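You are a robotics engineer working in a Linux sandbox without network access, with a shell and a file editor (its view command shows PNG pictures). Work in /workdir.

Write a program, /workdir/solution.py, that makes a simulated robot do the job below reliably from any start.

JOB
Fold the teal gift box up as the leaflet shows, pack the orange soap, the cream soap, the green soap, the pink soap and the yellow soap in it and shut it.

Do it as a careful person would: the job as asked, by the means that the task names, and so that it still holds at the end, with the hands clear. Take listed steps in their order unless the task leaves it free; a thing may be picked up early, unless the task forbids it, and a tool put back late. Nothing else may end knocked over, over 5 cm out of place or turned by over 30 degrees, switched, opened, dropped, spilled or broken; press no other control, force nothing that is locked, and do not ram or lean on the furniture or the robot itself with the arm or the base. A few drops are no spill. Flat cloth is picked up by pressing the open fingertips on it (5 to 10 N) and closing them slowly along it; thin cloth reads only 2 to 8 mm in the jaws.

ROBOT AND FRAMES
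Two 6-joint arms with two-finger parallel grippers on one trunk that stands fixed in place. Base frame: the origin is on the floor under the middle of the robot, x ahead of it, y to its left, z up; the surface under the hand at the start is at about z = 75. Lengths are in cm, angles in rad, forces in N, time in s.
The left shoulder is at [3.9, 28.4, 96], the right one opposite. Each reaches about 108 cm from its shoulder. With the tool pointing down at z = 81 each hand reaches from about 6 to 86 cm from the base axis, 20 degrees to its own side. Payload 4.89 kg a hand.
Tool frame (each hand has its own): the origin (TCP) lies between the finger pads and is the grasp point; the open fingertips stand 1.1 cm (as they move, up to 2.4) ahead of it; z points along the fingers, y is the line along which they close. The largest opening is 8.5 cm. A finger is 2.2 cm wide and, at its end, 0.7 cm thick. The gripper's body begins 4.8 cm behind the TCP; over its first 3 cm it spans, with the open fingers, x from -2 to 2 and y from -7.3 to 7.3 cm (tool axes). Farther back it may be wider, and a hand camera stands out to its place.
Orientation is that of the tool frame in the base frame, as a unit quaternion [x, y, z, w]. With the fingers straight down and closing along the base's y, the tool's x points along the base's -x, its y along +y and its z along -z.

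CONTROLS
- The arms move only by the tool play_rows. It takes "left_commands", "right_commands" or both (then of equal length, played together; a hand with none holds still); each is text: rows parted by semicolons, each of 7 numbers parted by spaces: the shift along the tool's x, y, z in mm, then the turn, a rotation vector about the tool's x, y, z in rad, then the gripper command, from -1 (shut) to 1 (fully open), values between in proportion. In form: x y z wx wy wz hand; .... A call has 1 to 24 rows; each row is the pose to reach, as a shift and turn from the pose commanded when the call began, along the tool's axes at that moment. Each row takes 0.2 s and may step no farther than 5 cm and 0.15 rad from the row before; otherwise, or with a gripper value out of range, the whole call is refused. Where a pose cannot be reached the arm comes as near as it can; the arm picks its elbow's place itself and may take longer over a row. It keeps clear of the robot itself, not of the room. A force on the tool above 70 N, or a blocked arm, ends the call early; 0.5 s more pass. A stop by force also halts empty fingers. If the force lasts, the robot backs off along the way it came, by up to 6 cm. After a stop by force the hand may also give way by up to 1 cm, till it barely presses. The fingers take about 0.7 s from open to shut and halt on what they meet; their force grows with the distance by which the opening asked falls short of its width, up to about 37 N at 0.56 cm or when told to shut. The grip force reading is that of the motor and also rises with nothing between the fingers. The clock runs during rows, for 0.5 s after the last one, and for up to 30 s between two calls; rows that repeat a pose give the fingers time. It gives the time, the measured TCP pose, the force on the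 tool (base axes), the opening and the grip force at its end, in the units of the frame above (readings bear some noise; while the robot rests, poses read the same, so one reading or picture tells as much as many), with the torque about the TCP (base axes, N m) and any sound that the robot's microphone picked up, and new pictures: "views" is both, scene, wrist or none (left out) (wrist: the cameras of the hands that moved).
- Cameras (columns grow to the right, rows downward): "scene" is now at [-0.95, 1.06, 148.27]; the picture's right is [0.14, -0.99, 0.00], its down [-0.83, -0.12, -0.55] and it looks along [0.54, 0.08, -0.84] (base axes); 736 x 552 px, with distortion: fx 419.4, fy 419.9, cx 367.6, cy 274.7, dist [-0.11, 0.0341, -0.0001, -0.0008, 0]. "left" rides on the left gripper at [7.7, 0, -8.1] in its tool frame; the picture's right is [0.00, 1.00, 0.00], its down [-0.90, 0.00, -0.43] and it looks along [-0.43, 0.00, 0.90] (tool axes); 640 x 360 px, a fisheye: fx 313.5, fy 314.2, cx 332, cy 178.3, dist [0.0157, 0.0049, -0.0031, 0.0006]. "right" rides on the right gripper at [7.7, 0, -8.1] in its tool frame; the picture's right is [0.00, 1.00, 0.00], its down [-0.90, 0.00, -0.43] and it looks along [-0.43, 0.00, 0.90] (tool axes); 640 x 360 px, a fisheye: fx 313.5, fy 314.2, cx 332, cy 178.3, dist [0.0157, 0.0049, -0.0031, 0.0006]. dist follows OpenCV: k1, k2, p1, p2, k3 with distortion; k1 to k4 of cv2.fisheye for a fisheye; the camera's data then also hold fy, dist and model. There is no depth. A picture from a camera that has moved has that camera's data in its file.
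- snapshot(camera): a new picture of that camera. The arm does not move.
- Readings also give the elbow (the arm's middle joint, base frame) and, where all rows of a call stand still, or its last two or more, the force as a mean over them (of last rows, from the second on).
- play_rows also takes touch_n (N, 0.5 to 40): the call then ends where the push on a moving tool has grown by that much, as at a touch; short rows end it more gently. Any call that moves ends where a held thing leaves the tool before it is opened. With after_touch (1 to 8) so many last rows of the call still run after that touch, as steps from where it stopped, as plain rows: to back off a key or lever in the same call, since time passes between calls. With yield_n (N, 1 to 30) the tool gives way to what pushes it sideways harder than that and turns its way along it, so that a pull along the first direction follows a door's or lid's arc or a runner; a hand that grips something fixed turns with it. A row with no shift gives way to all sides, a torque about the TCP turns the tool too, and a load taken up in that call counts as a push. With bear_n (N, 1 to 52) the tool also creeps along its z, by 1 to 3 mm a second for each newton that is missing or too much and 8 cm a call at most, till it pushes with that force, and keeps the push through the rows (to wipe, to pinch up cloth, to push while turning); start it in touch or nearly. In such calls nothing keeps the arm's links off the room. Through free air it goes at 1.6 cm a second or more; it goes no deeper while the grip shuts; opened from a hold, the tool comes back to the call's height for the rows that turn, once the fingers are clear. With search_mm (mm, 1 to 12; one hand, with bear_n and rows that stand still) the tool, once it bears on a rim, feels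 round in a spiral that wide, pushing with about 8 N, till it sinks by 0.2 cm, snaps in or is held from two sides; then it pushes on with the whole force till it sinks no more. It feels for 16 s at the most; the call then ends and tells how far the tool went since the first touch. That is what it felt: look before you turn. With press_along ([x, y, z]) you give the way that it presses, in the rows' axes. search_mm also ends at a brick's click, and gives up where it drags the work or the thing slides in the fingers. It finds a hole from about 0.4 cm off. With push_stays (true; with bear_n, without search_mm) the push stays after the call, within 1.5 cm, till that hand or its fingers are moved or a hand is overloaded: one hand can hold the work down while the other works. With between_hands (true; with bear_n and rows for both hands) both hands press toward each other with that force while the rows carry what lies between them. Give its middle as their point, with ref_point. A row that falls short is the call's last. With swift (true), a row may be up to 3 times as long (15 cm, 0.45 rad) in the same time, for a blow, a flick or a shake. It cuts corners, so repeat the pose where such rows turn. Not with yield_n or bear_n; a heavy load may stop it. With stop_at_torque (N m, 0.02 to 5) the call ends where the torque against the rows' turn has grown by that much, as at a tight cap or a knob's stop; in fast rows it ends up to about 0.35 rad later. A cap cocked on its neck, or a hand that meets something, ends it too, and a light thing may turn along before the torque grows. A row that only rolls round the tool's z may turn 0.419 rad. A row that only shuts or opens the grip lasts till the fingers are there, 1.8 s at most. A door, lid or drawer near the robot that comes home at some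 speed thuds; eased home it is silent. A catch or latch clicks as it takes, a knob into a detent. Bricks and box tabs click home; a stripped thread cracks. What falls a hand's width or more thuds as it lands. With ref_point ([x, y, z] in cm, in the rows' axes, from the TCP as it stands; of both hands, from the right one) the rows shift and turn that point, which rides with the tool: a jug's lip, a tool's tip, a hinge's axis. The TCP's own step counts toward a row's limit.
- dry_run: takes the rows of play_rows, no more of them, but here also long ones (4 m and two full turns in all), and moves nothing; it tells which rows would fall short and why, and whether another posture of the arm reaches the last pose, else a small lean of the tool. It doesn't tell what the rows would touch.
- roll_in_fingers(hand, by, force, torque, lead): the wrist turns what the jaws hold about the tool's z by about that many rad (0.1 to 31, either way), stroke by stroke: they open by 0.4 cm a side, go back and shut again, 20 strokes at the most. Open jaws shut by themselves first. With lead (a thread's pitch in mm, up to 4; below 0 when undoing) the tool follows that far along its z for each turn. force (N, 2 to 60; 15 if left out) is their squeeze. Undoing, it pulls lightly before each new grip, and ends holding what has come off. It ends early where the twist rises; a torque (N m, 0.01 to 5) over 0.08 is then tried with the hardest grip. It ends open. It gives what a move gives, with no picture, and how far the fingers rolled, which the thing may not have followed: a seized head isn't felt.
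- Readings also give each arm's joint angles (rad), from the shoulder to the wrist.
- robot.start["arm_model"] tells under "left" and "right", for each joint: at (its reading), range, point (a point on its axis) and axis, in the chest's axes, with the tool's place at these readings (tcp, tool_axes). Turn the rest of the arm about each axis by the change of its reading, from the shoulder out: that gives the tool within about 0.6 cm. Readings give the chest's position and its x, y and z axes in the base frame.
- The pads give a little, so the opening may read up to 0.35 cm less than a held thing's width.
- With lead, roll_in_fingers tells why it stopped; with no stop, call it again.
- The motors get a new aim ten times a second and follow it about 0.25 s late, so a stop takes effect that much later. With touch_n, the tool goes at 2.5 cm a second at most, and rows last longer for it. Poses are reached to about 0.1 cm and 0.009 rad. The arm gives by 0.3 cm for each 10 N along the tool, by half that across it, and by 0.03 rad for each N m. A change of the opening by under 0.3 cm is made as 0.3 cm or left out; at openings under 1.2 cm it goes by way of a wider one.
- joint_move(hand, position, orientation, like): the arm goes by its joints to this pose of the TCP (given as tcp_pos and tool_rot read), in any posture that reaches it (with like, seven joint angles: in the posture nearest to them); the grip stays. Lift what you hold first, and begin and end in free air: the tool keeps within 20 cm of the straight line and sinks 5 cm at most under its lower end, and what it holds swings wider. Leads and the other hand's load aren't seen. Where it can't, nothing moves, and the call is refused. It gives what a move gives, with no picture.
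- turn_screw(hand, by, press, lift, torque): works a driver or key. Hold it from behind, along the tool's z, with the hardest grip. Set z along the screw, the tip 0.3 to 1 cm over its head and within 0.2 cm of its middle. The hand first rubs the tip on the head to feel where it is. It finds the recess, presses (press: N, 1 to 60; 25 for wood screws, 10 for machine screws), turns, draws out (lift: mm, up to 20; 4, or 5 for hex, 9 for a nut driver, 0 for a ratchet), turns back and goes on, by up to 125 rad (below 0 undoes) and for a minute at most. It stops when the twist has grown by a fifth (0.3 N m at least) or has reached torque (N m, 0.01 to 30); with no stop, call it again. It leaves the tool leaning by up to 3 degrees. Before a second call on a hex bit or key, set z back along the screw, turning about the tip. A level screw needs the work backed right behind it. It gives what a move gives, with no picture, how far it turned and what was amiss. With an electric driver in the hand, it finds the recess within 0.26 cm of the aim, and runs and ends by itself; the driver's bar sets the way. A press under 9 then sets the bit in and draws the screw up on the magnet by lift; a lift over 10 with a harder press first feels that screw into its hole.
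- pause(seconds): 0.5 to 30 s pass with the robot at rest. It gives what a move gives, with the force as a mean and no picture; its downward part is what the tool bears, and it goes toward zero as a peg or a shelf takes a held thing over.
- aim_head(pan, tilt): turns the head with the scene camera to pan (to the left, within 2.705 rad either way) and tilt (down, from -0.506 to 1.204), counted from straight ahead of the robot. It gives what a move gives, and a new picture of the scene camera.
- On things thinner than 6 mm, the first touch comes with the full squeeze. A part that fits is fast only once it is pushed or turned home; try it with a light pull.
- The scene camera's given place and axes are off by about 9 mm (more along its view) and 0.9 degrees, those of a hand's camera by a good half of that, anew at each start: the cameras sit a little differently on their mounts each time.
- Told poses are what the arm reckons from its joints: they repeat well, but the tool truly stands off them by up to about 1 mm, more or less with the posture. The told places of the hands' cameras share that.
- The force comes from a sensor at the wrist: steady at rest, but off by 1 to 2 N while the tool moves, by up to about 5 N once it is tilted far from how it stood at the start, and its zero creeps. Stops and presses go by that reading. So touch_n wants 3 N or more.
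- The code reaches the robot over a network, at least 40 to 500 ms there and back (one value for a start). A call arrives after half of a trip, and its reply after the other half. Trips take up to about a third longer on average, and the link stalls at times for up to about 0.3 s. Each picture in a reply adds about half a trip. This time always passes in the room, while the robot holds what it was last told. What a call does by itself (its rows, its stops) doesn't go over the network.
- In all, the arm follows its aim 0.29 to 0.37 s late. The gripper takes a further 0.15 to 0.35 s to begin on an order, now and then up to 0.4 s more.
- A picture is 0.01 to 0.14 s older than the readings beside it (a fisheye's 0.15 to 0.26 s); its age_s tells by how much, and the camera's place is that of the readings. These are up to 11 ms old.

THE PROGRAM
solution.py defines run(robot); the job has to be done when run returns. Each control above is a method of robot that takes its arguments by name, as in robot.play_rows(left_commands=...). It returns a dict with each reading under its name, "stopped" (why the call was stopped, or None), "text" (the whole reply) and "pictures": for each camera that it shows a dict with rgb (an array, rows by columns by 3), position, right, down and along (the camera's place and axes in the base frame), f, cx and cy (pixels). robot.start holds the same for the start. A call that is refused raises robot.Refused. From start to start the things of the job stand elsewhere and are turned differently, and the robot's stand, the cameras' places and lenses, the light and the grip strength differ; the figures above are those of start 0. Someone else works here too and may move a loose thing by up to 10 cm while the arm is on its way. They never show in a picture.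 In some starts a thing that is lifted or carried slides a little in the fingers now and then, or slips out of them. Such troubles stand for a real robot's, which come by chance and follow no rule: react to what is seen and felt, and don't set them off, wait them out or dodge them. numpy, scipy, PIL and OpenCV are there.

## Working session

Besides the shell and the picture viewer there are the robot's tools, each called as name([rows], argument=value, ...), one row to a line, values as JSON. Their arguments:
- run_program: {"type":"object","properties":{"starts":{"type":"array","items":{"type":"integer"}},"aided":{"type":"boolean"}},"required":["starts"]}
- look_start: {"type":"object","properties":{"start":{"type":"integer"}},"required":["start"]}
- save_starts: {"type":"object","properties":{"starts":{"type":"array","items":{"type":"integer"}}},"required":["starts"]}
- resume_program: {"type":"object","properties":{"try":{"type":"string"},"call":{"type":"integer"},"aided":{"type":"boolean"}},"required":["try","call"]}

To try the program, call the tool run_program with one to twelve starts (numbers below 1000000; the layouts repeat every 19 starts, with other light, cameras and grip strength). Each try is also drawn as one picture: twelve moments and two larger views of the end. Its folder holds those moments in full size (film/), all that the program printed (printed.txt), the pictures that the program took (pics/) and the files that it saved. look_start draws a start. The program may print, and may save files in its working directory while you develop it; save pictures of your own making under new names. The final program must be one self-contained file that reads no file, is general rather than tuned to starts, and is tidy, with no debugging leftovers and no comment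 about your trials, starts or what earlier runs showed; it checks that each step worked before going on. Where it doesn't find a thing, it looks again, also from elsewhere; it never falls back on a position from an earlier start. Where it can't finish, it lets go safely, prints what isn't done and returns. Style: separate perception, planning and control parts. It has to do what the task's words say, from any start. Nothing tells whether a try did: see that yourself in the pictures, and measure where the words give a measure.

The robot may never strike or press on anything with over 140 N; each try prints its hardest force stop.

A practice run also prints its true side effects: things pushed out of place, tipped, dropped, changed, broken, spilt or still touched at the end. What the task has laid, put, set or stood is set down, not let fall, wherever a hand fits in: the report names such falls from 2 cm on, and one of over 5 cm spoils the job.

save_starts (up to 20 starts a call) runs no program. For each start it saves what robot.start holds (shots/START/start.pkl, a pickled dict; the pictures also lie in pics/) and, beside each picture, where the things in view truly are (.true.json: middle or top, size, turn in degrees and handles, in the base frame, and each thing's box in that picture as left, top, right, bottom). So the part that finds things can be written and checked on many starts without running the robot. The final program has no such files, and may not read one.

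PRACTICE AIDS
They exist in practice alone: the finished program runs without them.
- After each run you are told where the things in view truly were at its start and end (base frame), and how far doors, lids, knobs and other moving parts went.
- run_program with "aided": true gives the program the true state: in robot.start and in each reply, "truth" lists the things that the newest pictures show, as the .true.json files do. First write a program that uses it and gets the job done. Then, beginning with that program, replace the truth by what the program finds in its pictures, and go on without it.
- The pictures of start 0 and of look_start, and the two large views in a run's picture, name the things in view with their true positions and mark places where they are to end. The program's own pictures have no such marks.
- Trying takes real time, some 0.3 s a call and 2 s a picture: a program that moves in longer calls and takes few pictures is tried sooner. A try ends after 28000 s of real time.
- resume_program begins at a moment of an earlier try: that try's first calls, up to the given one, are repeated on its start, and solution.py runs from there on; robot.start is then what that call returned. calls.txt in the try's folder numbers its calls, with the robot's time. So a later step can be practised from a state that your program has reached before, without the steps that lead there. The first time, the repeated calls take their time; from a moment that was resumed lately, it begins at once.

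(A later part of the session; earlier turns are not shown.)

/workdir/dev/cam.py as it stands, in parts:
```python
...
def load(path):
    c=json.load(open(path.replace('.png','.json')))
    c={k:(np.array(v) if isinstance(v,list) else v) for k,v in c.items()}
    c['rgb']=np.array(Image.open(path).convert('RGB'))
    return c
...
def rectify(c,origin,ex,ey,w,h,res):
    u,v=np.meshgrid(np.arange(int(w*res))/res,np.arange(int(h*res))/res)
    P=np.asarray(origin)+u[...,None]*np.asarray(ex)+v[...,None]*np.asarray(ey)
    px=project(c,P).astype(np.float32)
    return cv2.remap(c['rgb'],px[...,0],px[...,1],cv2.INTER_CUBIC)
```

View /tmp/a.png

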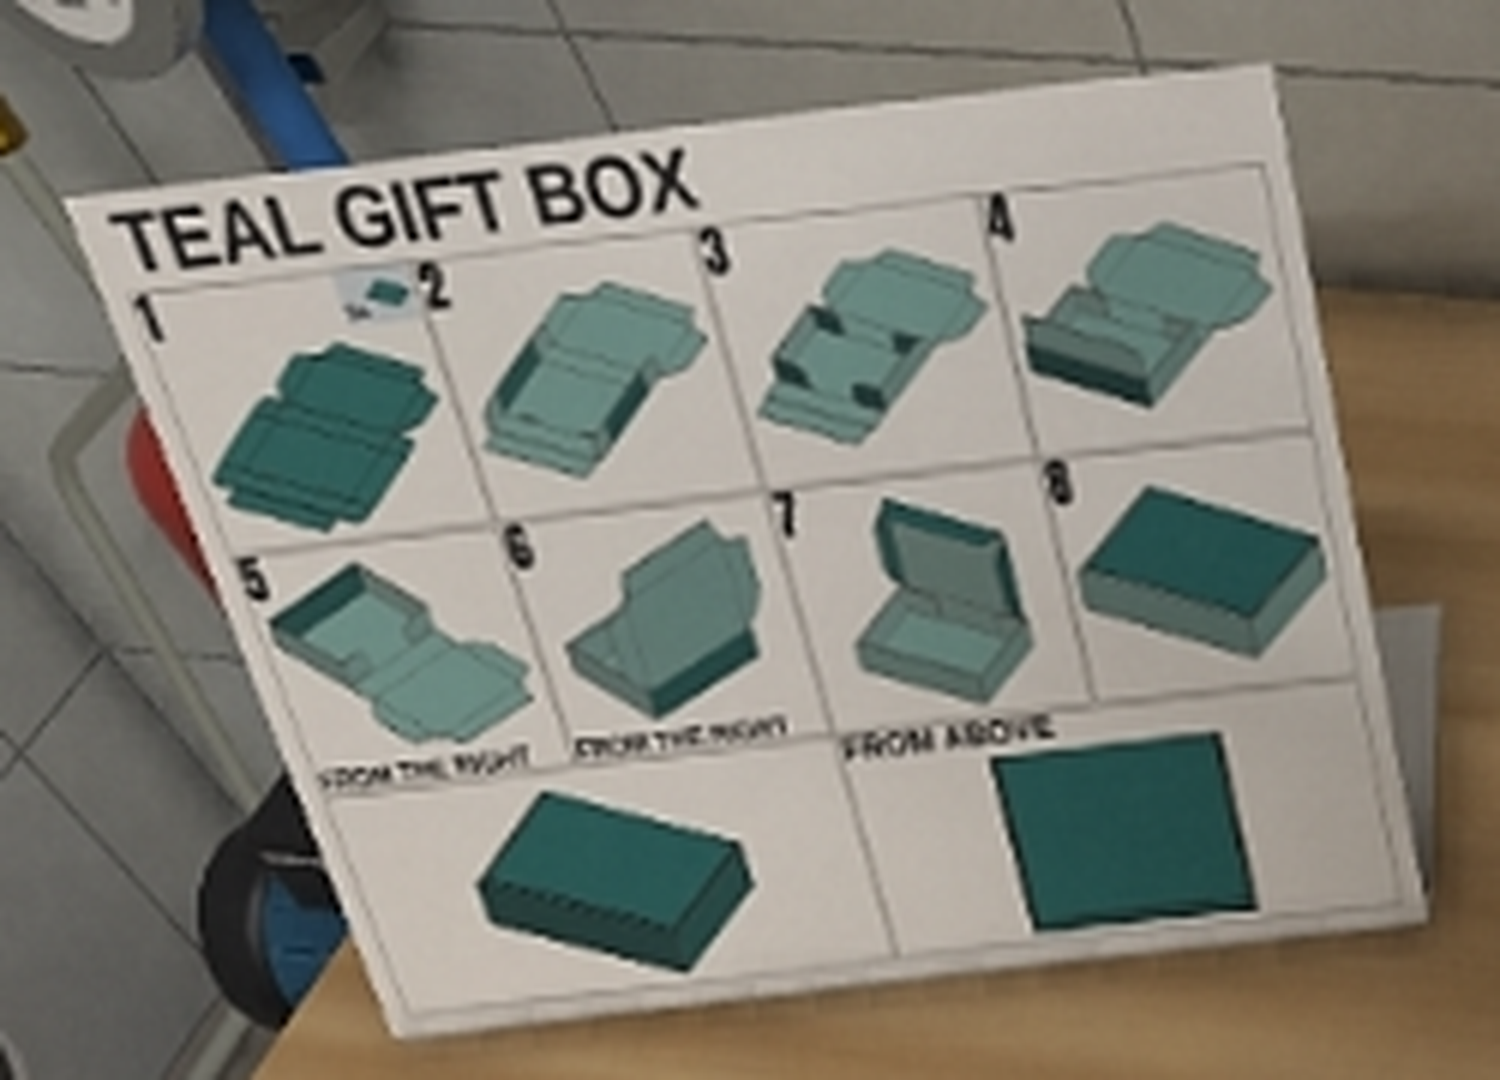

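```bash
cd /workdir; cat > dev/ctl.py <<'EOF'
import numpy as np, math
from scipy.spatial.transform import Rotation as Rot
def unit(v):
    v=np.asarray(v,float); return v/np.linalg.norm(v)
def frame(z,y):
    z=unit(z); y=unit(np.asarray(y,float)-np.dot(y,z)*z)
    return np.column_stack([np.cross(y,z),y,z])
def rot(axis,a): return Rot.from_rotvec(unit(axis)*a).as_matrix()
class Ctl:
    def __init__(s,robot):
        s.r=robot; s.last=robot.start; s.cmd={}; s.grip={}
        for h in('left','right'):
            s.sync(h); s.grip[h]=min(8.5,robot.start[h+'_opening'])
    def meas(s,h): return np.array(s.last[h+'_tcp_pos'],float),Rot.from_quat(s.last[h+'_tool_rot']).as_matrix()
    def sync(s,h): s.cmd[h]=s.meas(h)
    def rows(s,h,poses):
        p0,R0=s.cmd[h]; out=[]
        for p,R,g in poses:
            d=R0.T@(p-p0)*10; w=Rot.from_matrix(R0.T@R).as_rotvec()
            out.append('%.2f %.2f %.2f %.5f %.5f %.5f %.4f'%(*d,*w,np.clip(g/4.25-1,-1,1)))
        return '; '.join(out)
    def play(s,paths,**kw):
        n=max(len(v) for v in paths.values())
        paths={h:list(v)+[v[-1]]*(n-len(v)) for h,v in paths.items()}
        views=kw.pop('views',None)
        for i in range(0,n,24):
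            a={h+'_commands':s.rows(h,v[i:i+24]) for h,v in paths.items()}
            if views and i+24>=n: a['views']=views
            s.last=s.r.play_rows(**a,**kw)
            for h,v in paths.items():
                p,R,g=v[i:i+24][-1]; s.cmd[h]=(p,R); s.grip[h]=g
            if s.last['stopped']:
                print('STOPPED',s.last['stopped'])
                for h in paths: s.sync(h)
                break
        return s.last
    def line(s,h,p=None,R=None,g=None,step=4.0,astep=0.14,start=None):
        p0,R0,g0=start if start else (*s.cmd[h],s.grip[h])
        p=p0 if p is None else np.asarray(p,float); R=R0 if R is None else R; g=g0 if g is None else g
        w=Rot.from_matrix(R0.T@R).as_rotvec()
        n=max(1,math.ceil(np.linalg.norm(p-p0)/step),math.ceil(np.linalg.norm(w)/astep))
        return [(p0+(p-p0)*k/n,R0@Rot.from_rotvec(w*k/n).as_matrix(),g) for k in range(1,n+1)]
    def move(s,h,p=None,R=None,g=None,step=4.0,astep=0.14,**kw):
        return s.play({h:s.line(h,p,R,g,step,astep)},**kw)
CAM=np.array([7.7,0,-8.1]); CAMA=unit([-0.43,0,0.903])
def campose(pos,along,right):
    Rc=frame(along,right); Rt=frame(CAMA,[0,1,0]); R=Rc@Rt.T
    return np.asarray(pos,float)-R@CAM,R
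EOF
cat > solution.py <<'EOF'
import sys; sys.path.insert(0,'/workdir/dev')
from ctl import *
def run(robot):
    c=Ctl(robot)
    print(robot.start.get('truth'))
    print([a for a in dir(robot) if not a.startswith('_')])
    for pos,al in [([48,21,115],[0,0,-1]),([32,21,97],[0,0,-1]),([46,21,97],[0,0,-1]),([62,21,97],[0,0,-1]),([28,29,91],[0,0,-1]),([50,29,91],[0,0,-1]),([45,50,105],[.8,.1,-.6])]:
        p,R=campose(pos,al,[0,1,0])
        r=c.move('left',p,R,views='wrist'); print(r['text']); print(p)
        for t in r['truth']:
            if 'box' in t['name']: print(t)
EOF
```

```text
(no output)
```

run_program(starts=[17], aided=true)

```text
start 17: the program ran to its end; ended at 14 s after 7 calls; force stops 0; side effects: none; picture: runs/002_start17/film.png
truly, at the start (base frame, cm): teal gift box middle [40.3, 21.0, 75.1], turned -92.0 degrees; orange soap middle [43.5, -5.3, 76.8], turned -113.0 degrees; teal gift box inside top [40.5, 21.0, 75.3], turned -92.0 degrees; cream soap middle [42.7, -16.1, 76.8], turned -120.0 degrees; green soap middle [50.7, -8.9, 76.8], turned -118.0 degrees; pink soap middle [49.9, -19.6, 76.8], turned -111.0 degrees; yellow soap middle [57.9, -12.4, 76.8], turned -115.0 degrees; clothes peg jaw middle [57.1, -47.8, 86.0], turned to -0.0 degrees (shut 0.0, open 18.0); clothes peg middle [58.2, -47.8, 86.0], turned -89.0 degrees; clothes peg middle [54.3, -47.9, 86.0], turned -91.0 degrees; clothes peg jaw middle [53.3, -48.0, 86.0], turned to -0.0 degrees (shut 0.0, open 18.0); clothes peg middle [49.9, -47.9, 86.0], turned -92.0 degrees; clothes peg jaw middle [48.8, -47.9, 86.0], turned to -0.0 degrees (shut 0.0, open 18.0); teal gift box lid middle [60.9, 20.4, 75.1], turned to 0.0 degrees (shut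 90.0, open 0.0); teal gift box lid flap middle [70.5, 20.0, 75.1], turned to 0.0 degrees (shut 90.0, open 0.0); clothes peg middle [46.1, -47.9, 86.0], turned -89.0 degrees
truly, at the end (base frame, cm): teal gift box middle [40.3, 21.0, 75.1], turned -92.0 degrees; orange soap middle [43.5, -5.3, 76.8], turned -113.0 degrees; teal gift box inside top [40.5, 21.0, 75.3], turned -92.0 degrees; cream soap middle [42.7, -16.1, 76.8], turned -120.0 degrees; green soap middle [50.7, -8.9, 76.8], turned -118.0 degrees; pink soap middle [49.9, -19.6, 76.8], turned -111.0 degrees; yellow soap middle [57.9, -12.4, 76.8], turned -115.0 degrees; gift box leaflet middle [71.9, 58.4, 88.3], turned -91.0 degrees; clothes peg jaw middle [57.1, -47.8, 86.0], turned to -0.0 degrees (shut 0.0, open 18.0); clothes peg middle [58.2, -47.8, 86.0], turned -89.0 degrees; clothes peg middle [54.3, -47.9, 86.0], turned -91.0 degrees; clothes peg jaw middle [53.3, -48.0, 86.0], turned to -0.0 degrees (shut 0.0, open 18.0); clothes peg middle [49.9, -47.9, 86.0], turned -92.0 degrees; clothes peg jaw middle [48.8, -47.9, 86.0], turned to -0.0 degrees (shut 0.0, open 18.0); clothes peg middle [46.1, -47.9, 86.0], turned -89.0 degrees; soap board middle [48.5, -13.3, 75.4], turned -116.0 degrees
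truly, parts that move: clothes peg jaw turns from 0 (shut) to 18 (open) degrees: -0 at the start, -0 to -0 on the way, -0 at the end; clothes peg jaw turns from 0 (shut) to 18 (open) degrees: -0 at the start, -0 to -0 on the way, -0 at the end; clothes peg jaw turns from 0 (shut) to 18 (open) degrees: -0 at the start, -0 to -0 on the way, -0 at the end; teal gift box lid turns from 90 (shut) to 0 (open) degrees: 0 at the start, 0 to 0 on the way, 0 at the end; teal gift box lid flap turns from 90 (shut) to 0 (open) degrees: 0 at the start, 0 to 0 on the way, 0 at the end; teal gift box back wall turns from 90 (shut) to 0 (open) degrees: -0 at the start, -0 to -0 on the way, -0 at the end; teal gift box front wall turns from 90 (shut) to 0 (open) degrees: -0 at the start, -0 to -0 on the way, -0 at the end; teal gift box wall top turns from 90 (shut) to 0 (open) degrees: -0 at the start, -0 to -0 on the way, -0 at the end
, 'axis': [1.0, -0.03, 0.0], 'pivot': [61.3, 30.6, 75.1], 'now': 0.0, 'shut_open': [90.0, 0.0]}
{'name': 'teal gift box lid', 'centre': [60.9, 20.4, 75.1], 'moves': 'turns', 'axis': [-0.03, -1.0, 0.0], 'pivot': [53.3, 20.6, 75.1], 'now': 0.0, 'shut_open': [90.0, 0.0]}
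{'name': 'teal gift box left side', 'centre': [40.7, 34.1, 75.1], 'moves': 'turns', 'axis': [1.0, -0.03, 0.0], 'pivot': [40.7, 31.7, 75.1], 'now': 0.0, 'shut_open': [90.0, 0.0]}
{'name': 'teal gift box lid flap', 'centre': [70.5, 20.0, 75.1], 'handles': [[71.8, 20.0, 75.1]], 'moves': 'turns', 'axis': [-0.03, -1.0, 0.0], 'pivot': [68.6, 20.1, 75.1], 'now': 0.0, 'shut_open': [90.0, 0.0]}
{'name': 'teal gift box right back ear', 'centre': [50.4, 7.6, 75.1], 'handles': [[52.5, 8.0, 75.1]], 'moves': 'turns', 'axis': [-0.03, -1.0, 0.0], 'pivot': [47.7, 7.6, 75.1], 'now': 0.0, 'shut_open': [90.0, 0.0]}
{'name': 'teal gift box right lid wing', 'centre': [60.9, 8.3, 75.1], 'handles': [[61.9, 6.9, 75.1]], 'moves': 'turns', 'axis': [-1.0, 0.03, 0.0], 'pivot': [60.6, 10.2, 75.1], 'now': 0.0, 'shut_open': [90.0, 0.0]}
{'name': 'teal gift box left front ear', 'centre': [30.0, 34.4, 75.1], 'handles': [[27.7, 33.5, 75.1]], 'moves': 'turns', 'axis': [0.03, 1.0, 0.0], 'pivot': [32.9, 34.4, 75.1], 'now': -0.0, 'shut_open': [90.0, 0.0]}
time: 14.0
left_tcp_pos: [55.6, 51.07, 101.48]
left_tool_rot: [-0.031, 0.97, 0.037, 0.24]
left_ft_force: [0.7, -0.3, -0.6]
left_moment: [0.04, 0.01, 0.05]
left_opening: 8.5
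left_grip_force: 0.0
left_joint angles: [-0.531, -0.147, 0.0, 2.244, 2.566, 1.412, -0.426]
left_elbow: [1.02, 38.3, 138.02]
right_tcp_pos: [57.02, -25.45, 100.7]
right_tool_rot: [0.0, 1.0, 0.0, 0.0]
right_ft_force: [-0.1, 0.4, -0.6]
right_moment: [-0.06, 0.01, 0.04]
right_opening: 8.5
right_grip_force: 0.0
right_joint angles: [0.061, 0.119, 0.0, 1.798, 1.916, 1.571, 0.061]
right_elbow: [11.01, -41.0, 138.21]
left joints allow a turn about the tool's z of: [2.618, -3.491]
chest position: [-0.0, -0.01, 96.0]
chest axes: [[1.0, 0.0001, 0.0], [-0.0001, 1.0, 0.0], [0.0, 0.0, 1.0]]
head pan, tilt: [0.07, 1.0]
[ 55.53848686  51.05709356 101.43308985]
{'name': 'teal gift box', 'centre': [40.3, 21.0, 75.1], 'size': [21.3, 16.3, 0.3], 'yaw': -92.0, 'tilt': 0, 'foot_top_z': [75.0, 75.3]}
{'name': 'teal gift box inside', 'top': [40.5, 21.0, 75.3], 'size': [18.6, 12.6], 'yaw': -92.0}
{'name': 'gift box leaflet', 'centre': [71.9, 58.4, 88.3], 'size': [42.0, 19.3, 26.5], 'yaw': -91.0, 'tilt': 0, 'foot_top_z': [75.0, 101.5]}
```

```bash
cd /workdir; ls -R runs/002_start17; cat runs/002_start17/calls.txt | cut -c1-200; sed -n 2,24p runs/002_start17/printed.txt | cut -c1-600; python3 -c "
import sys,glob; sys.path.insert(0,'dev')
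from cam import *
f=sorted(glob.glob('runs/002_start17/pics/*left.png')); print(f)
W=Image.new('RGB',(1280,360*4))
for i,n in enumerate(f): W.paste(Image.open(n),((i%2)*640,(i//2)*360))
W.save('/tmp/a.png')
"
```

```text
runs/002_start17:
calls.txt
film
film.png
pics
printed.txt
solution.py

runs/002_start17/film:
00_0s.png
01_0s.png
02_5s.png
03_5s.png
04_5s.png
05_5s.png
06_12s.png
07_12s.png
08_12s.png
09_12s.png
10_14s.png
11_14s.png

runs/002_start17/pics:
000_left.json
000_left.png
000_right.json
000_right.png
000_scene.json
000_scene.png
001_left.json
001_left.png
002_left.json
002_left.png
003_left.json
003_left.png
005_left.json
005_left.png
006_left.json
006_left.png
007_left.json
007_left.png
009_left.json
009_left.png
1 1.5 s play_rows
2 3.7 s play_rows
3 5.3 s play_rows
4 7.0 s play_rows
5 9.6 s play_rows
6 11.6 s play_rows
7 14.0 s play_rows
['Refused', 'start']
time: 1.5
left_tcp_pos: [51.46, 20.98, 104.41]
left_tool_rot: [0.0, 0.976, -0.002, -0.216]
left_ft_force: [-0.4, -0.2, -0.3]
left_moment: [0.05, -0.03, -0.02]
left_opening: 8.5
left_grip_force: 0.1
left_joint angles: [0.133, 0.244, 0.0, 1.497, 1.309, 1.513, 0.119]
left_elbow: [16.1, 39.89, 137.2]
right_tcp_pos: [57.02, -25.46, 100.7]
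right_tool_rot: [0.0, 1.0, 0.0, 0.0]
right_ft_force: [-0.3, 0.6, -0.4]
right_moment: [-0.08, -0.05, 0.01]
right_opening: 8.5
right_grip_force: 0.1
right_joint angles: [0.061, 0.119, 0.0, 1.798, 1.916, 1.571, 0.061]
right_elbow: [11.01, -41.0, 138.21]
left joints allow a turn about the tool's z of: [3.142, -2.793]
chest position: [-0.0, -0.01, 96.0]
chest axes: [[1.0, 0.0, 0.0], [0.0, 1.0, 0.0], [0.0, 0.0, 1.0]]
head pan, tilt: [0.07, 1.0]
[ 51.46956399  21.         104.37634123]
['runs/002_start17/pics/000_left.png', 'runs/002_start17/pics/001_left.png', 'runs/002_start17/pics/002_left.png', 'runs/002_start17/pics/003_left.png', 'runs/002_start17/pics/005_left.png', 'runs/002_start17/pics/006_left.png', 'runs/002_start17/pics/007_left.png', 'runs/002_start17/pics/009_left.png']
```

View /tmp/a.png

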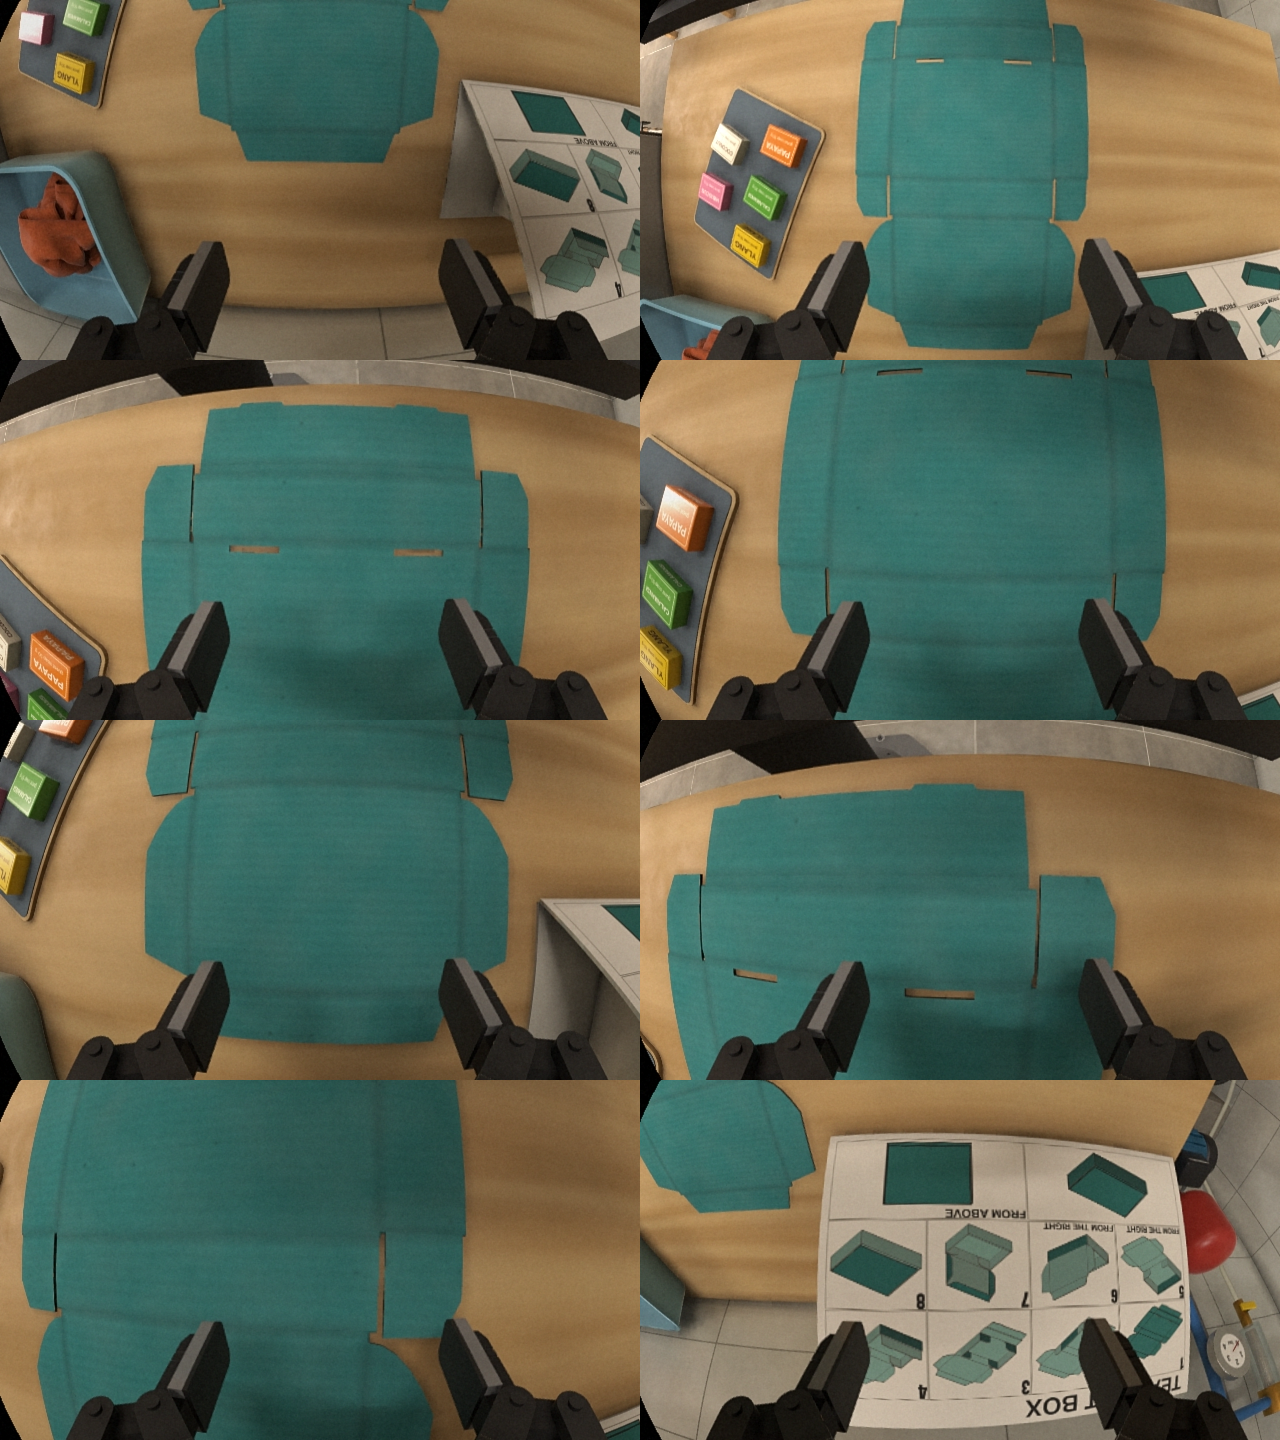

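View /workdir/runs/002_start17/film.png

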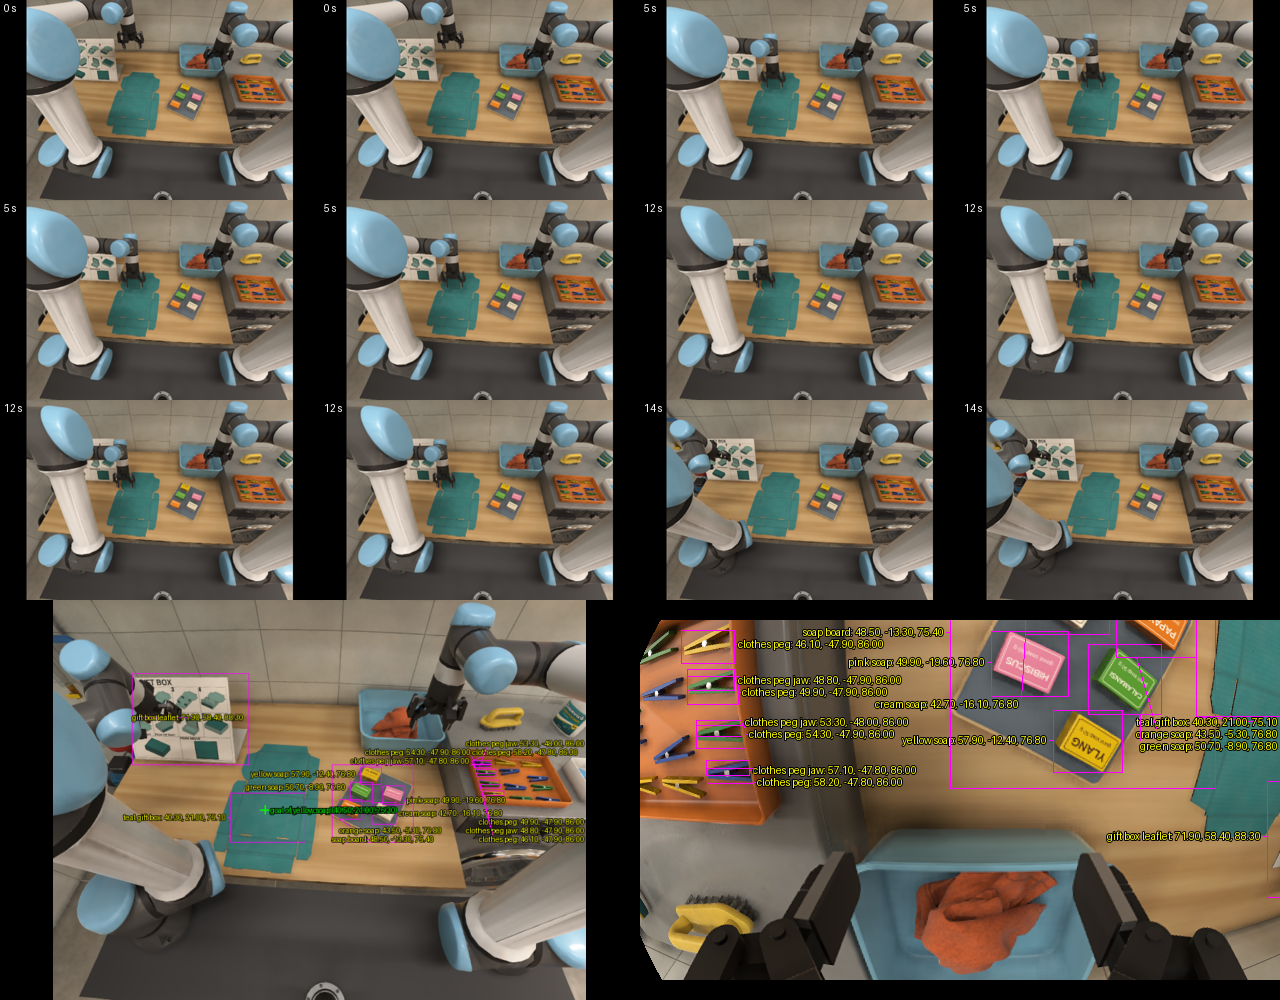

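```bash
cd /workdir; python3 - <<'EOF'
import sys,glob,ast,json; sys.path.insert(0,'dev')
from cam import *
T={}
for l in open('runs/002_start17/printed.txt'):
    if l.startswith("{'name'"):
        t=ast.literal_eval(l); T[t['name']]=t
a=np.radians(-91.8); o=np.array([40.33,21.0,75]); B=np.array([[np.cos(a),np.sin(a),0],[-np.sin(a),np.cos(a),0],[0,0,1]])
for n,t in T.items():
    if 'pivot' in t: print('%-20s'%n[14:],'c',np.round(B@(t['centre']-o),2),'piv',np.round(B@(t['pivot']-o),2),'ax',np.round(B@t['axis'],2),[np.round(B@(h-o),1) for h in t.get('handles',[])],t['shut_open'])
res=25
ims=[]
for n in ['002','003','005']:
    c=load(f'runs/002_start17/pics/{n}_left.png')
    im=rectify(c,o+np.array([0,0,.3])-18*B[0]+35*B[1],B[0],-B[1],36,56,res); ims.append(im)
im=ims[1].copy(); im[int((35+3)*res):]=ims[0][int((35+3)*res):]; im[:int((35-9)*res)]=ims[2][:int((35-9)*res)]
im[int((35-17)*res):int((35-9)*res)]=ims[2][int((35-17)*res):int((35-9)*res)]
g=im.copy()
for u in range(-18,19): cv2.line(g,((u+18)*res,0),((u+18)*res,56*res),(255,255,255) if u%5 else (255,0,0),1)
for v in range(-21,36): cv2.line(g,(0,(35-v)*res),(36*res,(35-v)*res),(255,255,255) if v%5 else (255,0,0),1)
Image.fromarray(cv2.addWeighted(im,.75,g,.25,0)).save('/tmp/a.png')
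EOF
```

```text
back wall            c [-0.03 10.57  0.1 ] piv [-0.06  8.17  0.1 ] ax [1. 0. 0.] [] [90.0, 0.0]
front wall           c [ -0.07 -10.54   0.1 ] piv [-0.04 -8.14  0.1 ] ax [-1. -0.  0.] [] [90.0, 0.0]
wall top             c [  0.02 -13.34   0.1 ] piv [ 1.000e-02 -1.294e+01  1.000e-01] ax [-1. -0.  0.] [] [90.0, 0.0]
inner wall           c [  0.   -16.04   0.1 ] piv [ -0.07 -13.64   0.1 ] ax [-1. -0.  0.] [array([ -0. , -17.5,   0.1])] [90.0, 0.0]
right side           c [13.01 -0.02  0.1 ] piv [10.61  0.    0.1 ] ax [ 0. -1.  0.] [] [90.0, 0.0]
left side            c [-13.11  -0.04   0.1 ] piv [-10.71   0.03   0.1 ] ax [-0.  1.  0.] [] [90.0, 0.0]
right front ear      c [ 13.04 -10.73   0.1 ] piv [13.05 -7.82  0.1 ] ax [-1. -0.  0.] [array([ 12.6, -13. ,   0.1])] [90.0, 0.0]
left front ear       c [-13.07 -10.75   0.1 ] piv [-13.16  -7.85   0.1 ] ax [-1. -0.  0.] [array([-12.1, -13. ,   0.1])] [90.0, 0.0]
right back ear       c [13.08 10.49  0.1 ] piv [13.16  7.79  0.1 ] ax [1. 0. 0.] [array([12.6, 12.6,  0.1])] [90.0, 0.0]
lid                  c [-0.05 20.58  0.1 ] piv [-1.000e-02  1.298e+01  1.000e-01] ax [1. 0. 0.] [] [90.0, 0.0]
left back ear        c [-13.04  10.57   0.1 ] piv [-13.15   7.86   0.1 ] ax [1. 0. 0.] [array([-12.1,  12.6,   0.1])] [90.0, 0.0]
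left lid wing        c [-12.06  20.9    0.1 ] piv [-10.25  20.66   0.1 ] ax [-0.  1.  0.] [array([-13.4,  22.1,   0.1])] [90.0, 0.0]
right lid wing       c [12.05 20.96  0.1 ] piv [10.16 20.6   0.1 ] ax [ 0. -1.  0.] [array([13.4, 22. ,  0.1])] [90.0, 0.0]
lid flap             c [ 0.05 30.19  0.1 ] piv [1.000e-02 2.828e+01 1.000e-01] ax [1. 0. 0.] [array([ 0. , 31.5,  0.1])] [90.0, 0.0]
```

View /tmp/a.png

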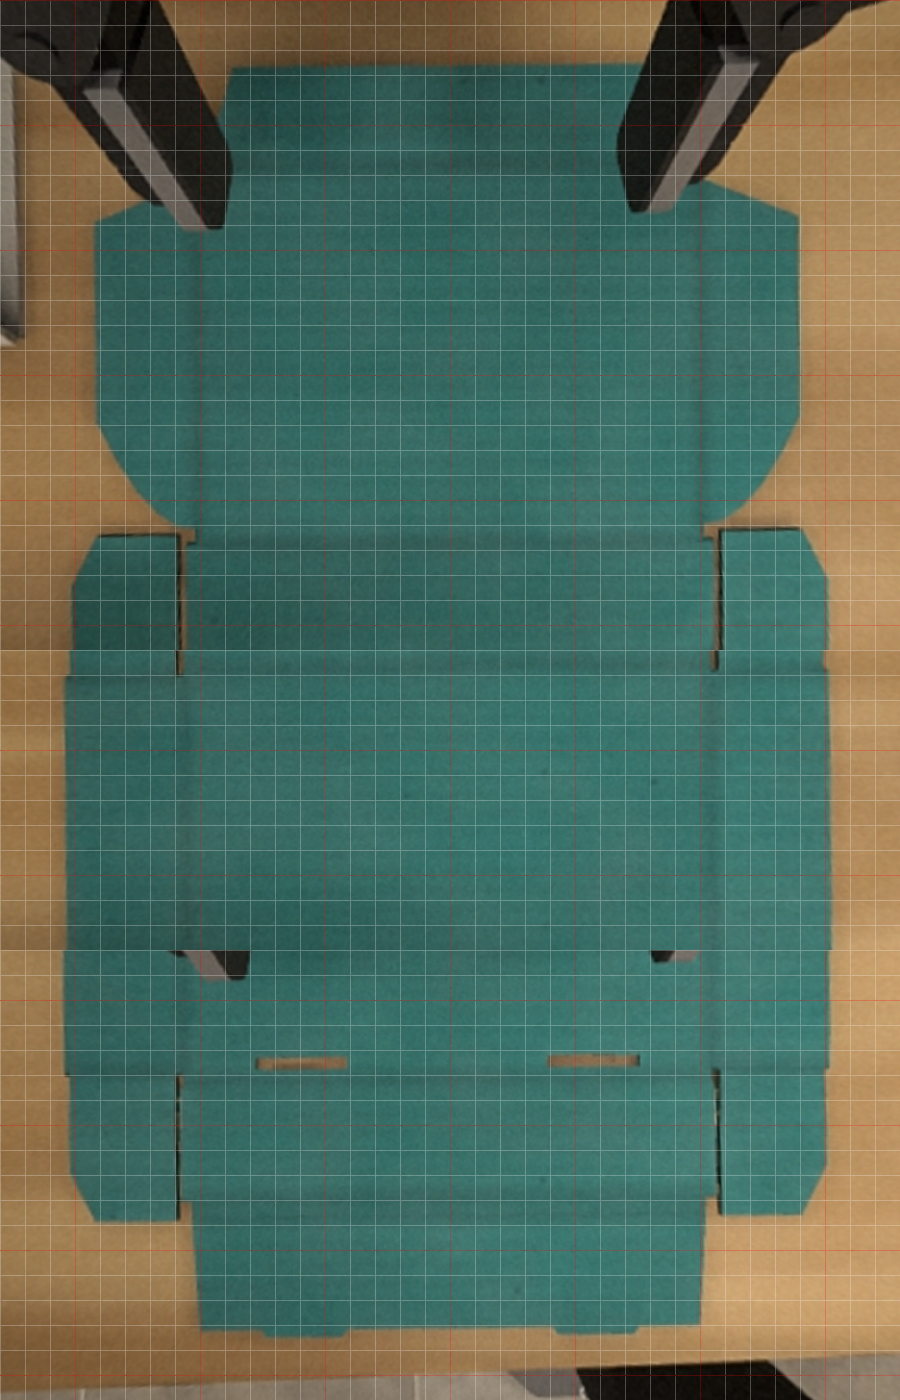

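```bash
cd /workdir; cat >> dev/ctl.py <<'EOF'
def tiplen(w):
    return math.sqrt(5.75**2-(3.7-(8.5-w)/2)**2)-3.3
class Box:
    def __init__(s,x,y,yaw):
        s.o=np.array([x,y,75.0]); s.R=rot([0,0,1],math.radians(yaw))
    def P(s,p): return s.o+s.R@np.asarray(p,float)
    def pose(s,tip,x,z=(0,0,-1),g=0.0):
        z=unit(z); x=unit(np.asarray(x,float)-np.dot(x,z)*z)
        R=s.R@np.column_stack([x,np.cross(z,x),z])
        return s.P(tip)-R[:,2]*tiplen(g),R,g
    def inv(s,p): return s.R.T@(np.asarray(p)-s.o)
def state(r,tag=''):
    out=[]
    for t in r.get('truth',[]):
        n=t['name']
        if n=='teal gift box': out.append('box %s %s t%s'%(t['centre'],t['yaw'],t['tilt']))
        elif n.startswith('teal') and 'now' in t and abs(t['now'])>0.5: out.append('%s=%g'%(n[14:],t['now']))
    print(tag,'t=%.1f'%r['time'],'|',', '.join(out),'| FL',r['left_ft_force'],'FR',r['right_ft_force'],r.get('stopped') or '')
def chain(c,h,poses,step=4.0,astep=0.14):
    cur=(*c.cmd[h],c.grip[h]); out=[]
    for q in poses:
        out+=c.line(h,*q,step=step,astep=astep,start=cur); cur=q
    return out
def go(c,h,*poses,step=4.0,astep=0.14,**kw):
    return c.play({h:chain(c,h,poses,step,astep)},**kw)
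EOF
cat > solution.py <<'EOF'
import sys; sys.path.insert(0,'/workdir/dev')
from ctl import *
def run(robot):
    c=Ctl(robot); b=Box(40.33,21.0,-91.8)
    L=(-1,0,0); Rr=(1,0,0)
    go(c,'left',b.pose((-17.5,0,15),L)); 
    go(c,'right',b.pose((6,0,15),Rr))
    c.play({'left':chain(c,'left',[b.pose((-17.5,0,1.0),L)]),'right':chain(c,'right',[b.pose((6,0,1.3),Rr)])})
    r=go(c,'left',b.pose((-17.5,0,-0.5),L),step=0.1,touch_n=3); print(r['text'])
    r=go(c,'right',b.pose((6,0,-0.2),Rr),step=0.1,touch_n=6); print(r['right_tcp_pos'],r['right_ft_force'])
    r=go(c,'left',b.pose((-17.5,0,0.1),L)); print(r['left_tcp_pos'],r['left_ft_force'],r['right_ft_force'])
    r=go(c,'left',b.pose((-16.0,0,0.1),L),step=0.1,touch_n=3,views='both'); print(r['text']); print(b.inv(r['left_tcp_pos'])); state(r)
    u0=b.inv(r['left_tcp_pos'])[0]
    def arc(a,rad=4.7):
        a=math.radians(a); return b.pose((u0+0.05+4.7-rad*math.cos(a),0,0.1+rad*math.sin(a)),L)
    for a0,a1 in [(0,10),(10,30),(30,60)]:
        r=go(c,'left',*[arc(a) for a in np.linspace(a0,a1,6)],views='wrist'); state(r,a1)
    r=go(c,'left',b.pose((-19,0,4.2),L),views='wrist'); state(r,'rel')
    robot.pause(seconds=10); state(robot.snapshot(camera='left'),'wait')
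EOF
```

```text
(no output)
```

run_program(starts=[17], aided=true)

```text
start 17: the program crashed; ended at 38 s after 13 calls; force stops 0; side effects: soap box is still touched; picture: runs/003_start17/film.png
truly, at the start (base frame, cm): teal gift box middle [40.3, 21.0, 75.1], turned -92.0 degrees; orange soap middle [43.5, -5.3, 76.8], turned -113.0 degrees; teal gift box inside top [40.5, 21.0, 75.3], turned -92.0 degrees; cream soap middle [42.7, -16.1, 76.8], turned -120.0 degrees; green soap middle [50.7, -8.9, 76.8], turned -118.0 degrees; pink soap middle [49.9, -19.6, 76.8], turned -111.0 degrees; yellow soap middle [57.9, -12.4, 76.8], turned -115.0 degrees; clothes peg jaw middle [57.1, -47.8, 86.0], turned to -0.0 degrees (shut 0.0, open 18.0); clothes peg middle [58.2, -47.8, 86.0], turned -89.0 degrees; clothes peg middle [54.3, -47.9, 86.0], turned -91.0 degrees; clothes peg jaw middle [53.3, -48.0, 86.0], turned to -0.0 degrees (shut 0.0, open 18.0); clothes peg middle [49.9, -47.9, 86.0], turned -92.0 degrees; clothes peg jaw middle [48.8, -47.9, 86.0], turned to -0.0 degrees (shut 0.0, open 18.0); teal gift box lid middle [60.9, 20.4, 75.1], turned to 0.0 degrees (shut 90.0, open 0.0); teal gift box lid flap middle [70.5, 20.0, 75.1], turned to 0.0 degrees (shut 90.0, open 0.0); clothes peg middle [46.1, -47.9, 86.0], turned -89.0 degrees
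truly, at the end (base frame, cm): teal gift box middle [40.4, 20.4, 75.1], turned -91.0 degrees; orange soap middle [43.5, -5.3, 76.8], turned -113.0 degrees; teal gift box inside top [40.5, 20.4, 75.3], turned -91.0 degrees; cream soap middle [42.7, -16.1, 76.8], turned -120.0 degrees; green soap middle [50.7, -8.9, 76.8], turned -118.0 degrees; pink soap middle [49.9, -19.6, 76.8], turned -111.0 degrees; yellow soap middle [57.9, -12.4, 76.8], turned -115.0 degrees; teal gift box right side middle [40.1, 7.3, 75.2], turned to 0.0 degrees (shut 90.0, open 0.0); teal gift box left side middle [40.6, 33.4, 75.2], turned to 0.0 degrees (shut 90.0, open 0.0); teal gift box front wall middle [29.8, 20.6, 75.2], turned to 0.0 degrees (shut 90.0, open 0.0); teal gift box back wall middle [50.9, 20.1, 75.1], turned to -0.0 degrees (shut 90.0, open 0.0); teal gift box right front ear middle [29.3, 7.5, 75.2], turned to 0.0 degrees (shut 90.0, open 0.0); teal gift box right back ear middle [50.6, 7.1, 75.2], turned to 0.0 degrees (shut 90.0, open 0.0); teal gift box left back ear middle [51.2, 33.2, 75.2], turned to 0.0 degrees (shut 90.0, open 0.0); teal gift box left front ear middle [29.9, 33.6, 75.2], turned to 0.0 degrees (shut 90.0, open 0.0); teal gift box wall top middle [27.1, 20.6, 75.2], turned to -0.0 degrees (shut 90.0, open 0.0)
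truly, parts that move: clothes peg jaw turns from 0 (shut) to 18 (open) degrees: -0 at the start, -0 to -0 on the way, -0 at the end; clothes peg jaw turns from 0 (shut) to 18 (open) degrees: -0 at the start, -0 to -0 on the way, -0 at the end; clothes peg jaw turns from 0 (shut) to 18 (open) degrees: -0 at the start, -0 to -0 on the way, -0 at the end; teal gift box lid turns from 90 (shut) to 0 (open) degrees: 0 at the start, 0 to 0 on the way, 0 at the end; teal gift box lid flap turns from 90 (shut) to 0 (open) degrees: 0 at the start, 0 to 0 on the way, 0 at the end; teal gift box left side turns from 90 (shut) to 0 (open) degrees: 0 at the start, 0 to 0 on the way, 0 at the end; teal gift box left back ear turns from 90 (shut) to 0 (open) degrees: 0 at the start, 0 to 0 on the way, 0 at the end; teal gift box left front ear turns from 90 (shut) to 0 (open) degrees: -0 at the start, -0 to -0 on the way, 0 at the end
[1.047, -4.887]
chest position: [-0.0, -0.01, 96.0]
chest axes: [[1.0, 0.0, 0.0], [0.0, 1.0, 0.0], [0.0, 0.0, 1.0]]
head pan, tilt: [0.07, 1.0]
stopped in row 13 (left hand): the force on the tool changed by as much as was asked; the commanded pose now lies on the row's line, as far along as the tool got
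STOPPED stopped in row 15 (right hand): the force on the tool changed by as much as was asked; the commanded pose now lies on the row's line, as far along as the tool got
[40.14, 15.05, 77.66] [0.0, 0.0, 0.7]
[40.89, 38.52, 77.46] [-0.4, 0.3, -0.1] [0.1, 0.1, 0.1]
time: 19.4
left_tcp_pos: [40.9, 37.01, 77.48]
left_tool_rot: [0.719, 0.695, -0.001, -0.002]
left_ft_force: [-0.5, 0.8, 0.2]
left_moment: [-0.06, -0.09, 0.0]
left_opening: 0.0
left_grip_force: 26.5
left_joint angles: [-0.246, 0.176, 0.0, 2.566, 2.738, 1.573, -1.852]
left_elbow: [13.4, 43.11, 137.8]
right_tcp_pos: [40.14, 15.05, 77.66]
right_tool_rot: [-0.697, 0.717, 0.0, 0.0]
right_ft_force: [-0.2, -0.4, 0.6]
right_moment: [0.03, -0.02, 0.03]
right_opening: 0.0
right_grip_force: 23.0
right_joint angles: [0.829, 0.682, 0.0, 1.653, 2.335, 1.571, -0.716]
right_elbow: [23.61, -21.81, 128.97]
left joints allow a turn about the tool's z of: [1.047, -4.887]
chest position: [-0.0, -0.01, 96.0]
chest axes: [[1.0, 0.0, 0.0], [0.0, 1.0, 0.0], [0.0, 0.0, 1.0]]
head pan, tilt: [0.07, 1.0]
[-16.02000416   0.06683249   2.48      ]
 t=19.4 | box [40.4, 20.5, 75.2] -91.0 t0 | FL [-0.5, 0.8, 0.2] FR [-0.2, -0.4, 0.6] 
10 t=21.5 | box [40.4, 20.4, 75.1] -91.0 t0 | FL [-0.5, 0.2, -0.2] FR [-0.5, 0.3, 0.4] 
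30 t=23.5 | box [40.4, 20.4, 75.1] -91.0 t0 | FL [-0.5, 0.2, -0.2] FR [-0.3, -0.1, 0.4] 
60 t=25.5 | box [40.4, 20.4, 75.1] -91.0 t0 | FL [-0.4, 0.3, -0.4] FR [-0.1, 0.1, 0.4] 
rel t=26.7 | box [40.4, 20.4, 75.1] -91.0 t0 | FL [-0.3, -0.1, 0.3] FR [-0.2, -0.8, 1.0] 
Traceback (most recent call last):
  File "solution.py", line 19, in run
    robot.pause(seconds=10); state(robot.snapshot(camera='left'),'wait')
                             ~~~~~^^^^^^^^^^^^^^^^^^^^^^^^^^^^^^^^^^^^^^
  File "/workdir/dev/ctl.py", line 66, in state
    print(tag,'t=%.1f'%r['time'],'|',', '.join(out),'| FL',r['left_ft_force'],'FR',r['right_ft_force'],r.get('stopped') or '')
                       ~^^^^^^^^
KeyError: 'time'
```

```bash
cd /workdir; head -24 runs/003_start17/printed.txt | cut -c1-300; cat > dev/mont.py <<'EOF'
import sys,glob
from PIL import Image, ImageDraw
def mont(files,out,cols=2,scale=1.0,crop=None):
    ims=[Image.open(f).convert('RGB') for f in files]
    if crop: ims=[im.crop(crop) if im.size[0]==736 else im for im in ims]
    ims=[im.resize((int(im.size[0]*scale),int(im.size[1]*scale)),Image.LANCZOS) for im in ims]
    w=max(i.size[0] for i in ims); h=max(i.size[1] for i in ims)
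    W=Image.new('RGB',(w*cols,h*((len(ims)+cols-1)//cols)))
    for k,(f,im) in enumerate(zip(files,ims)):
        ImageDraw.Draw(im).text((4,4),f.split('/')[-1],fill=(255,255,0)); W.paste(im,((k%cols)*w,(k//cols)*h))
    W.save(out)
if __name__=='__main__':
    import argparse
    p=argparse.ArgumentParser(); p.add_argument('files',nargs='+'); p.add_argument('-c',type=int,default=2); p.add_argument('-s',type=float,default=1); p.add_argument('-o',default='/tmp/a.png'); p.add_argument('--crop',default=None)
    a=p.parse_args(); mont(a.files,a.o,a.c,a.s,tuple(map(int,a.crop.split(','))) if a.crop else None)
EOF
ls runs/003_start17/pics/*.png; python3 dev/mont.py $(ls runs/003_start17/pics/*.png | sed -n 4,7p)
```

```text
STOPPED stopped in row 13 (left hand): the force on the tool changed by as much as was asked; the commanded pose now lies on the row's line, as far along as the tool got
time: 11.1
left_tcp_pos: [40.89, 38.52, 77.37]
left_tool_rot: [0.719, 0.695, -0.001, -0.002]
left_ft_force: [-0.2, -0.1, 0.8]
left_moment: [0.0, -0.09, 0.0]
left_opening: 0.0
left_grip_force: 26.4
left_joint angles: [-0.291, 0.178, 0.0, 2.571, 2.745, 1.573, -1.897]
left_elbow: [13.4, 43.51, 137.79]
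right_tcp_pos: [40.13, 15.03, 78.71]
right_tool_rot: [-0.697, 0.717, 0.001, 0.001]
right_ft_force: [0.0, 0.2, -0.2]
right_moment: [-0.04, -0.01, 0.04]
right_opening: 0.0
right_grip_force: 26.4
right_joint angles: [0.829, 0.665, 0.0, 1.649, 2.314, 1.571, -0.716]
right_elbow: [23.2, -22.19, 129.39]
left joints allow a turn about the tool's z of: [1.047, -4.887]
chest position: [-0.0, -0.01, 96.0]
chest axes: [[1.0, 0.0, 0.0], [0.0, 1.0, 0.0], [0.0, 0.0, 1.0]]
head pan, tilt: [0.07, 1.0]
stopped in row 13 (left hand): the force on the tool changed by as much as was asked; the commanded pose now lies on the row's line, as far along as the tool got
STOPPED stopped in row 15 (right hand): the force on the tool changed by as much as was asked; the commanded pose now lies on the row's line, as far along as the tool got
runs/003_start17/pics/000_left.png
runs/003_start17/pics/000_right.png
runs/003_start17/pics/000_scene.png
runs/003_start17/pics/009_left.png
runs/003_start17/pics/009_scene.png
runs/003_start17/pics/010_left.png
runs/003_start17/pics/011_left.png
runs/003_start17/pics/012_left.png
runs/003_start17/pics/014_left.png
runs/003_start17/pics/017_left.png
```

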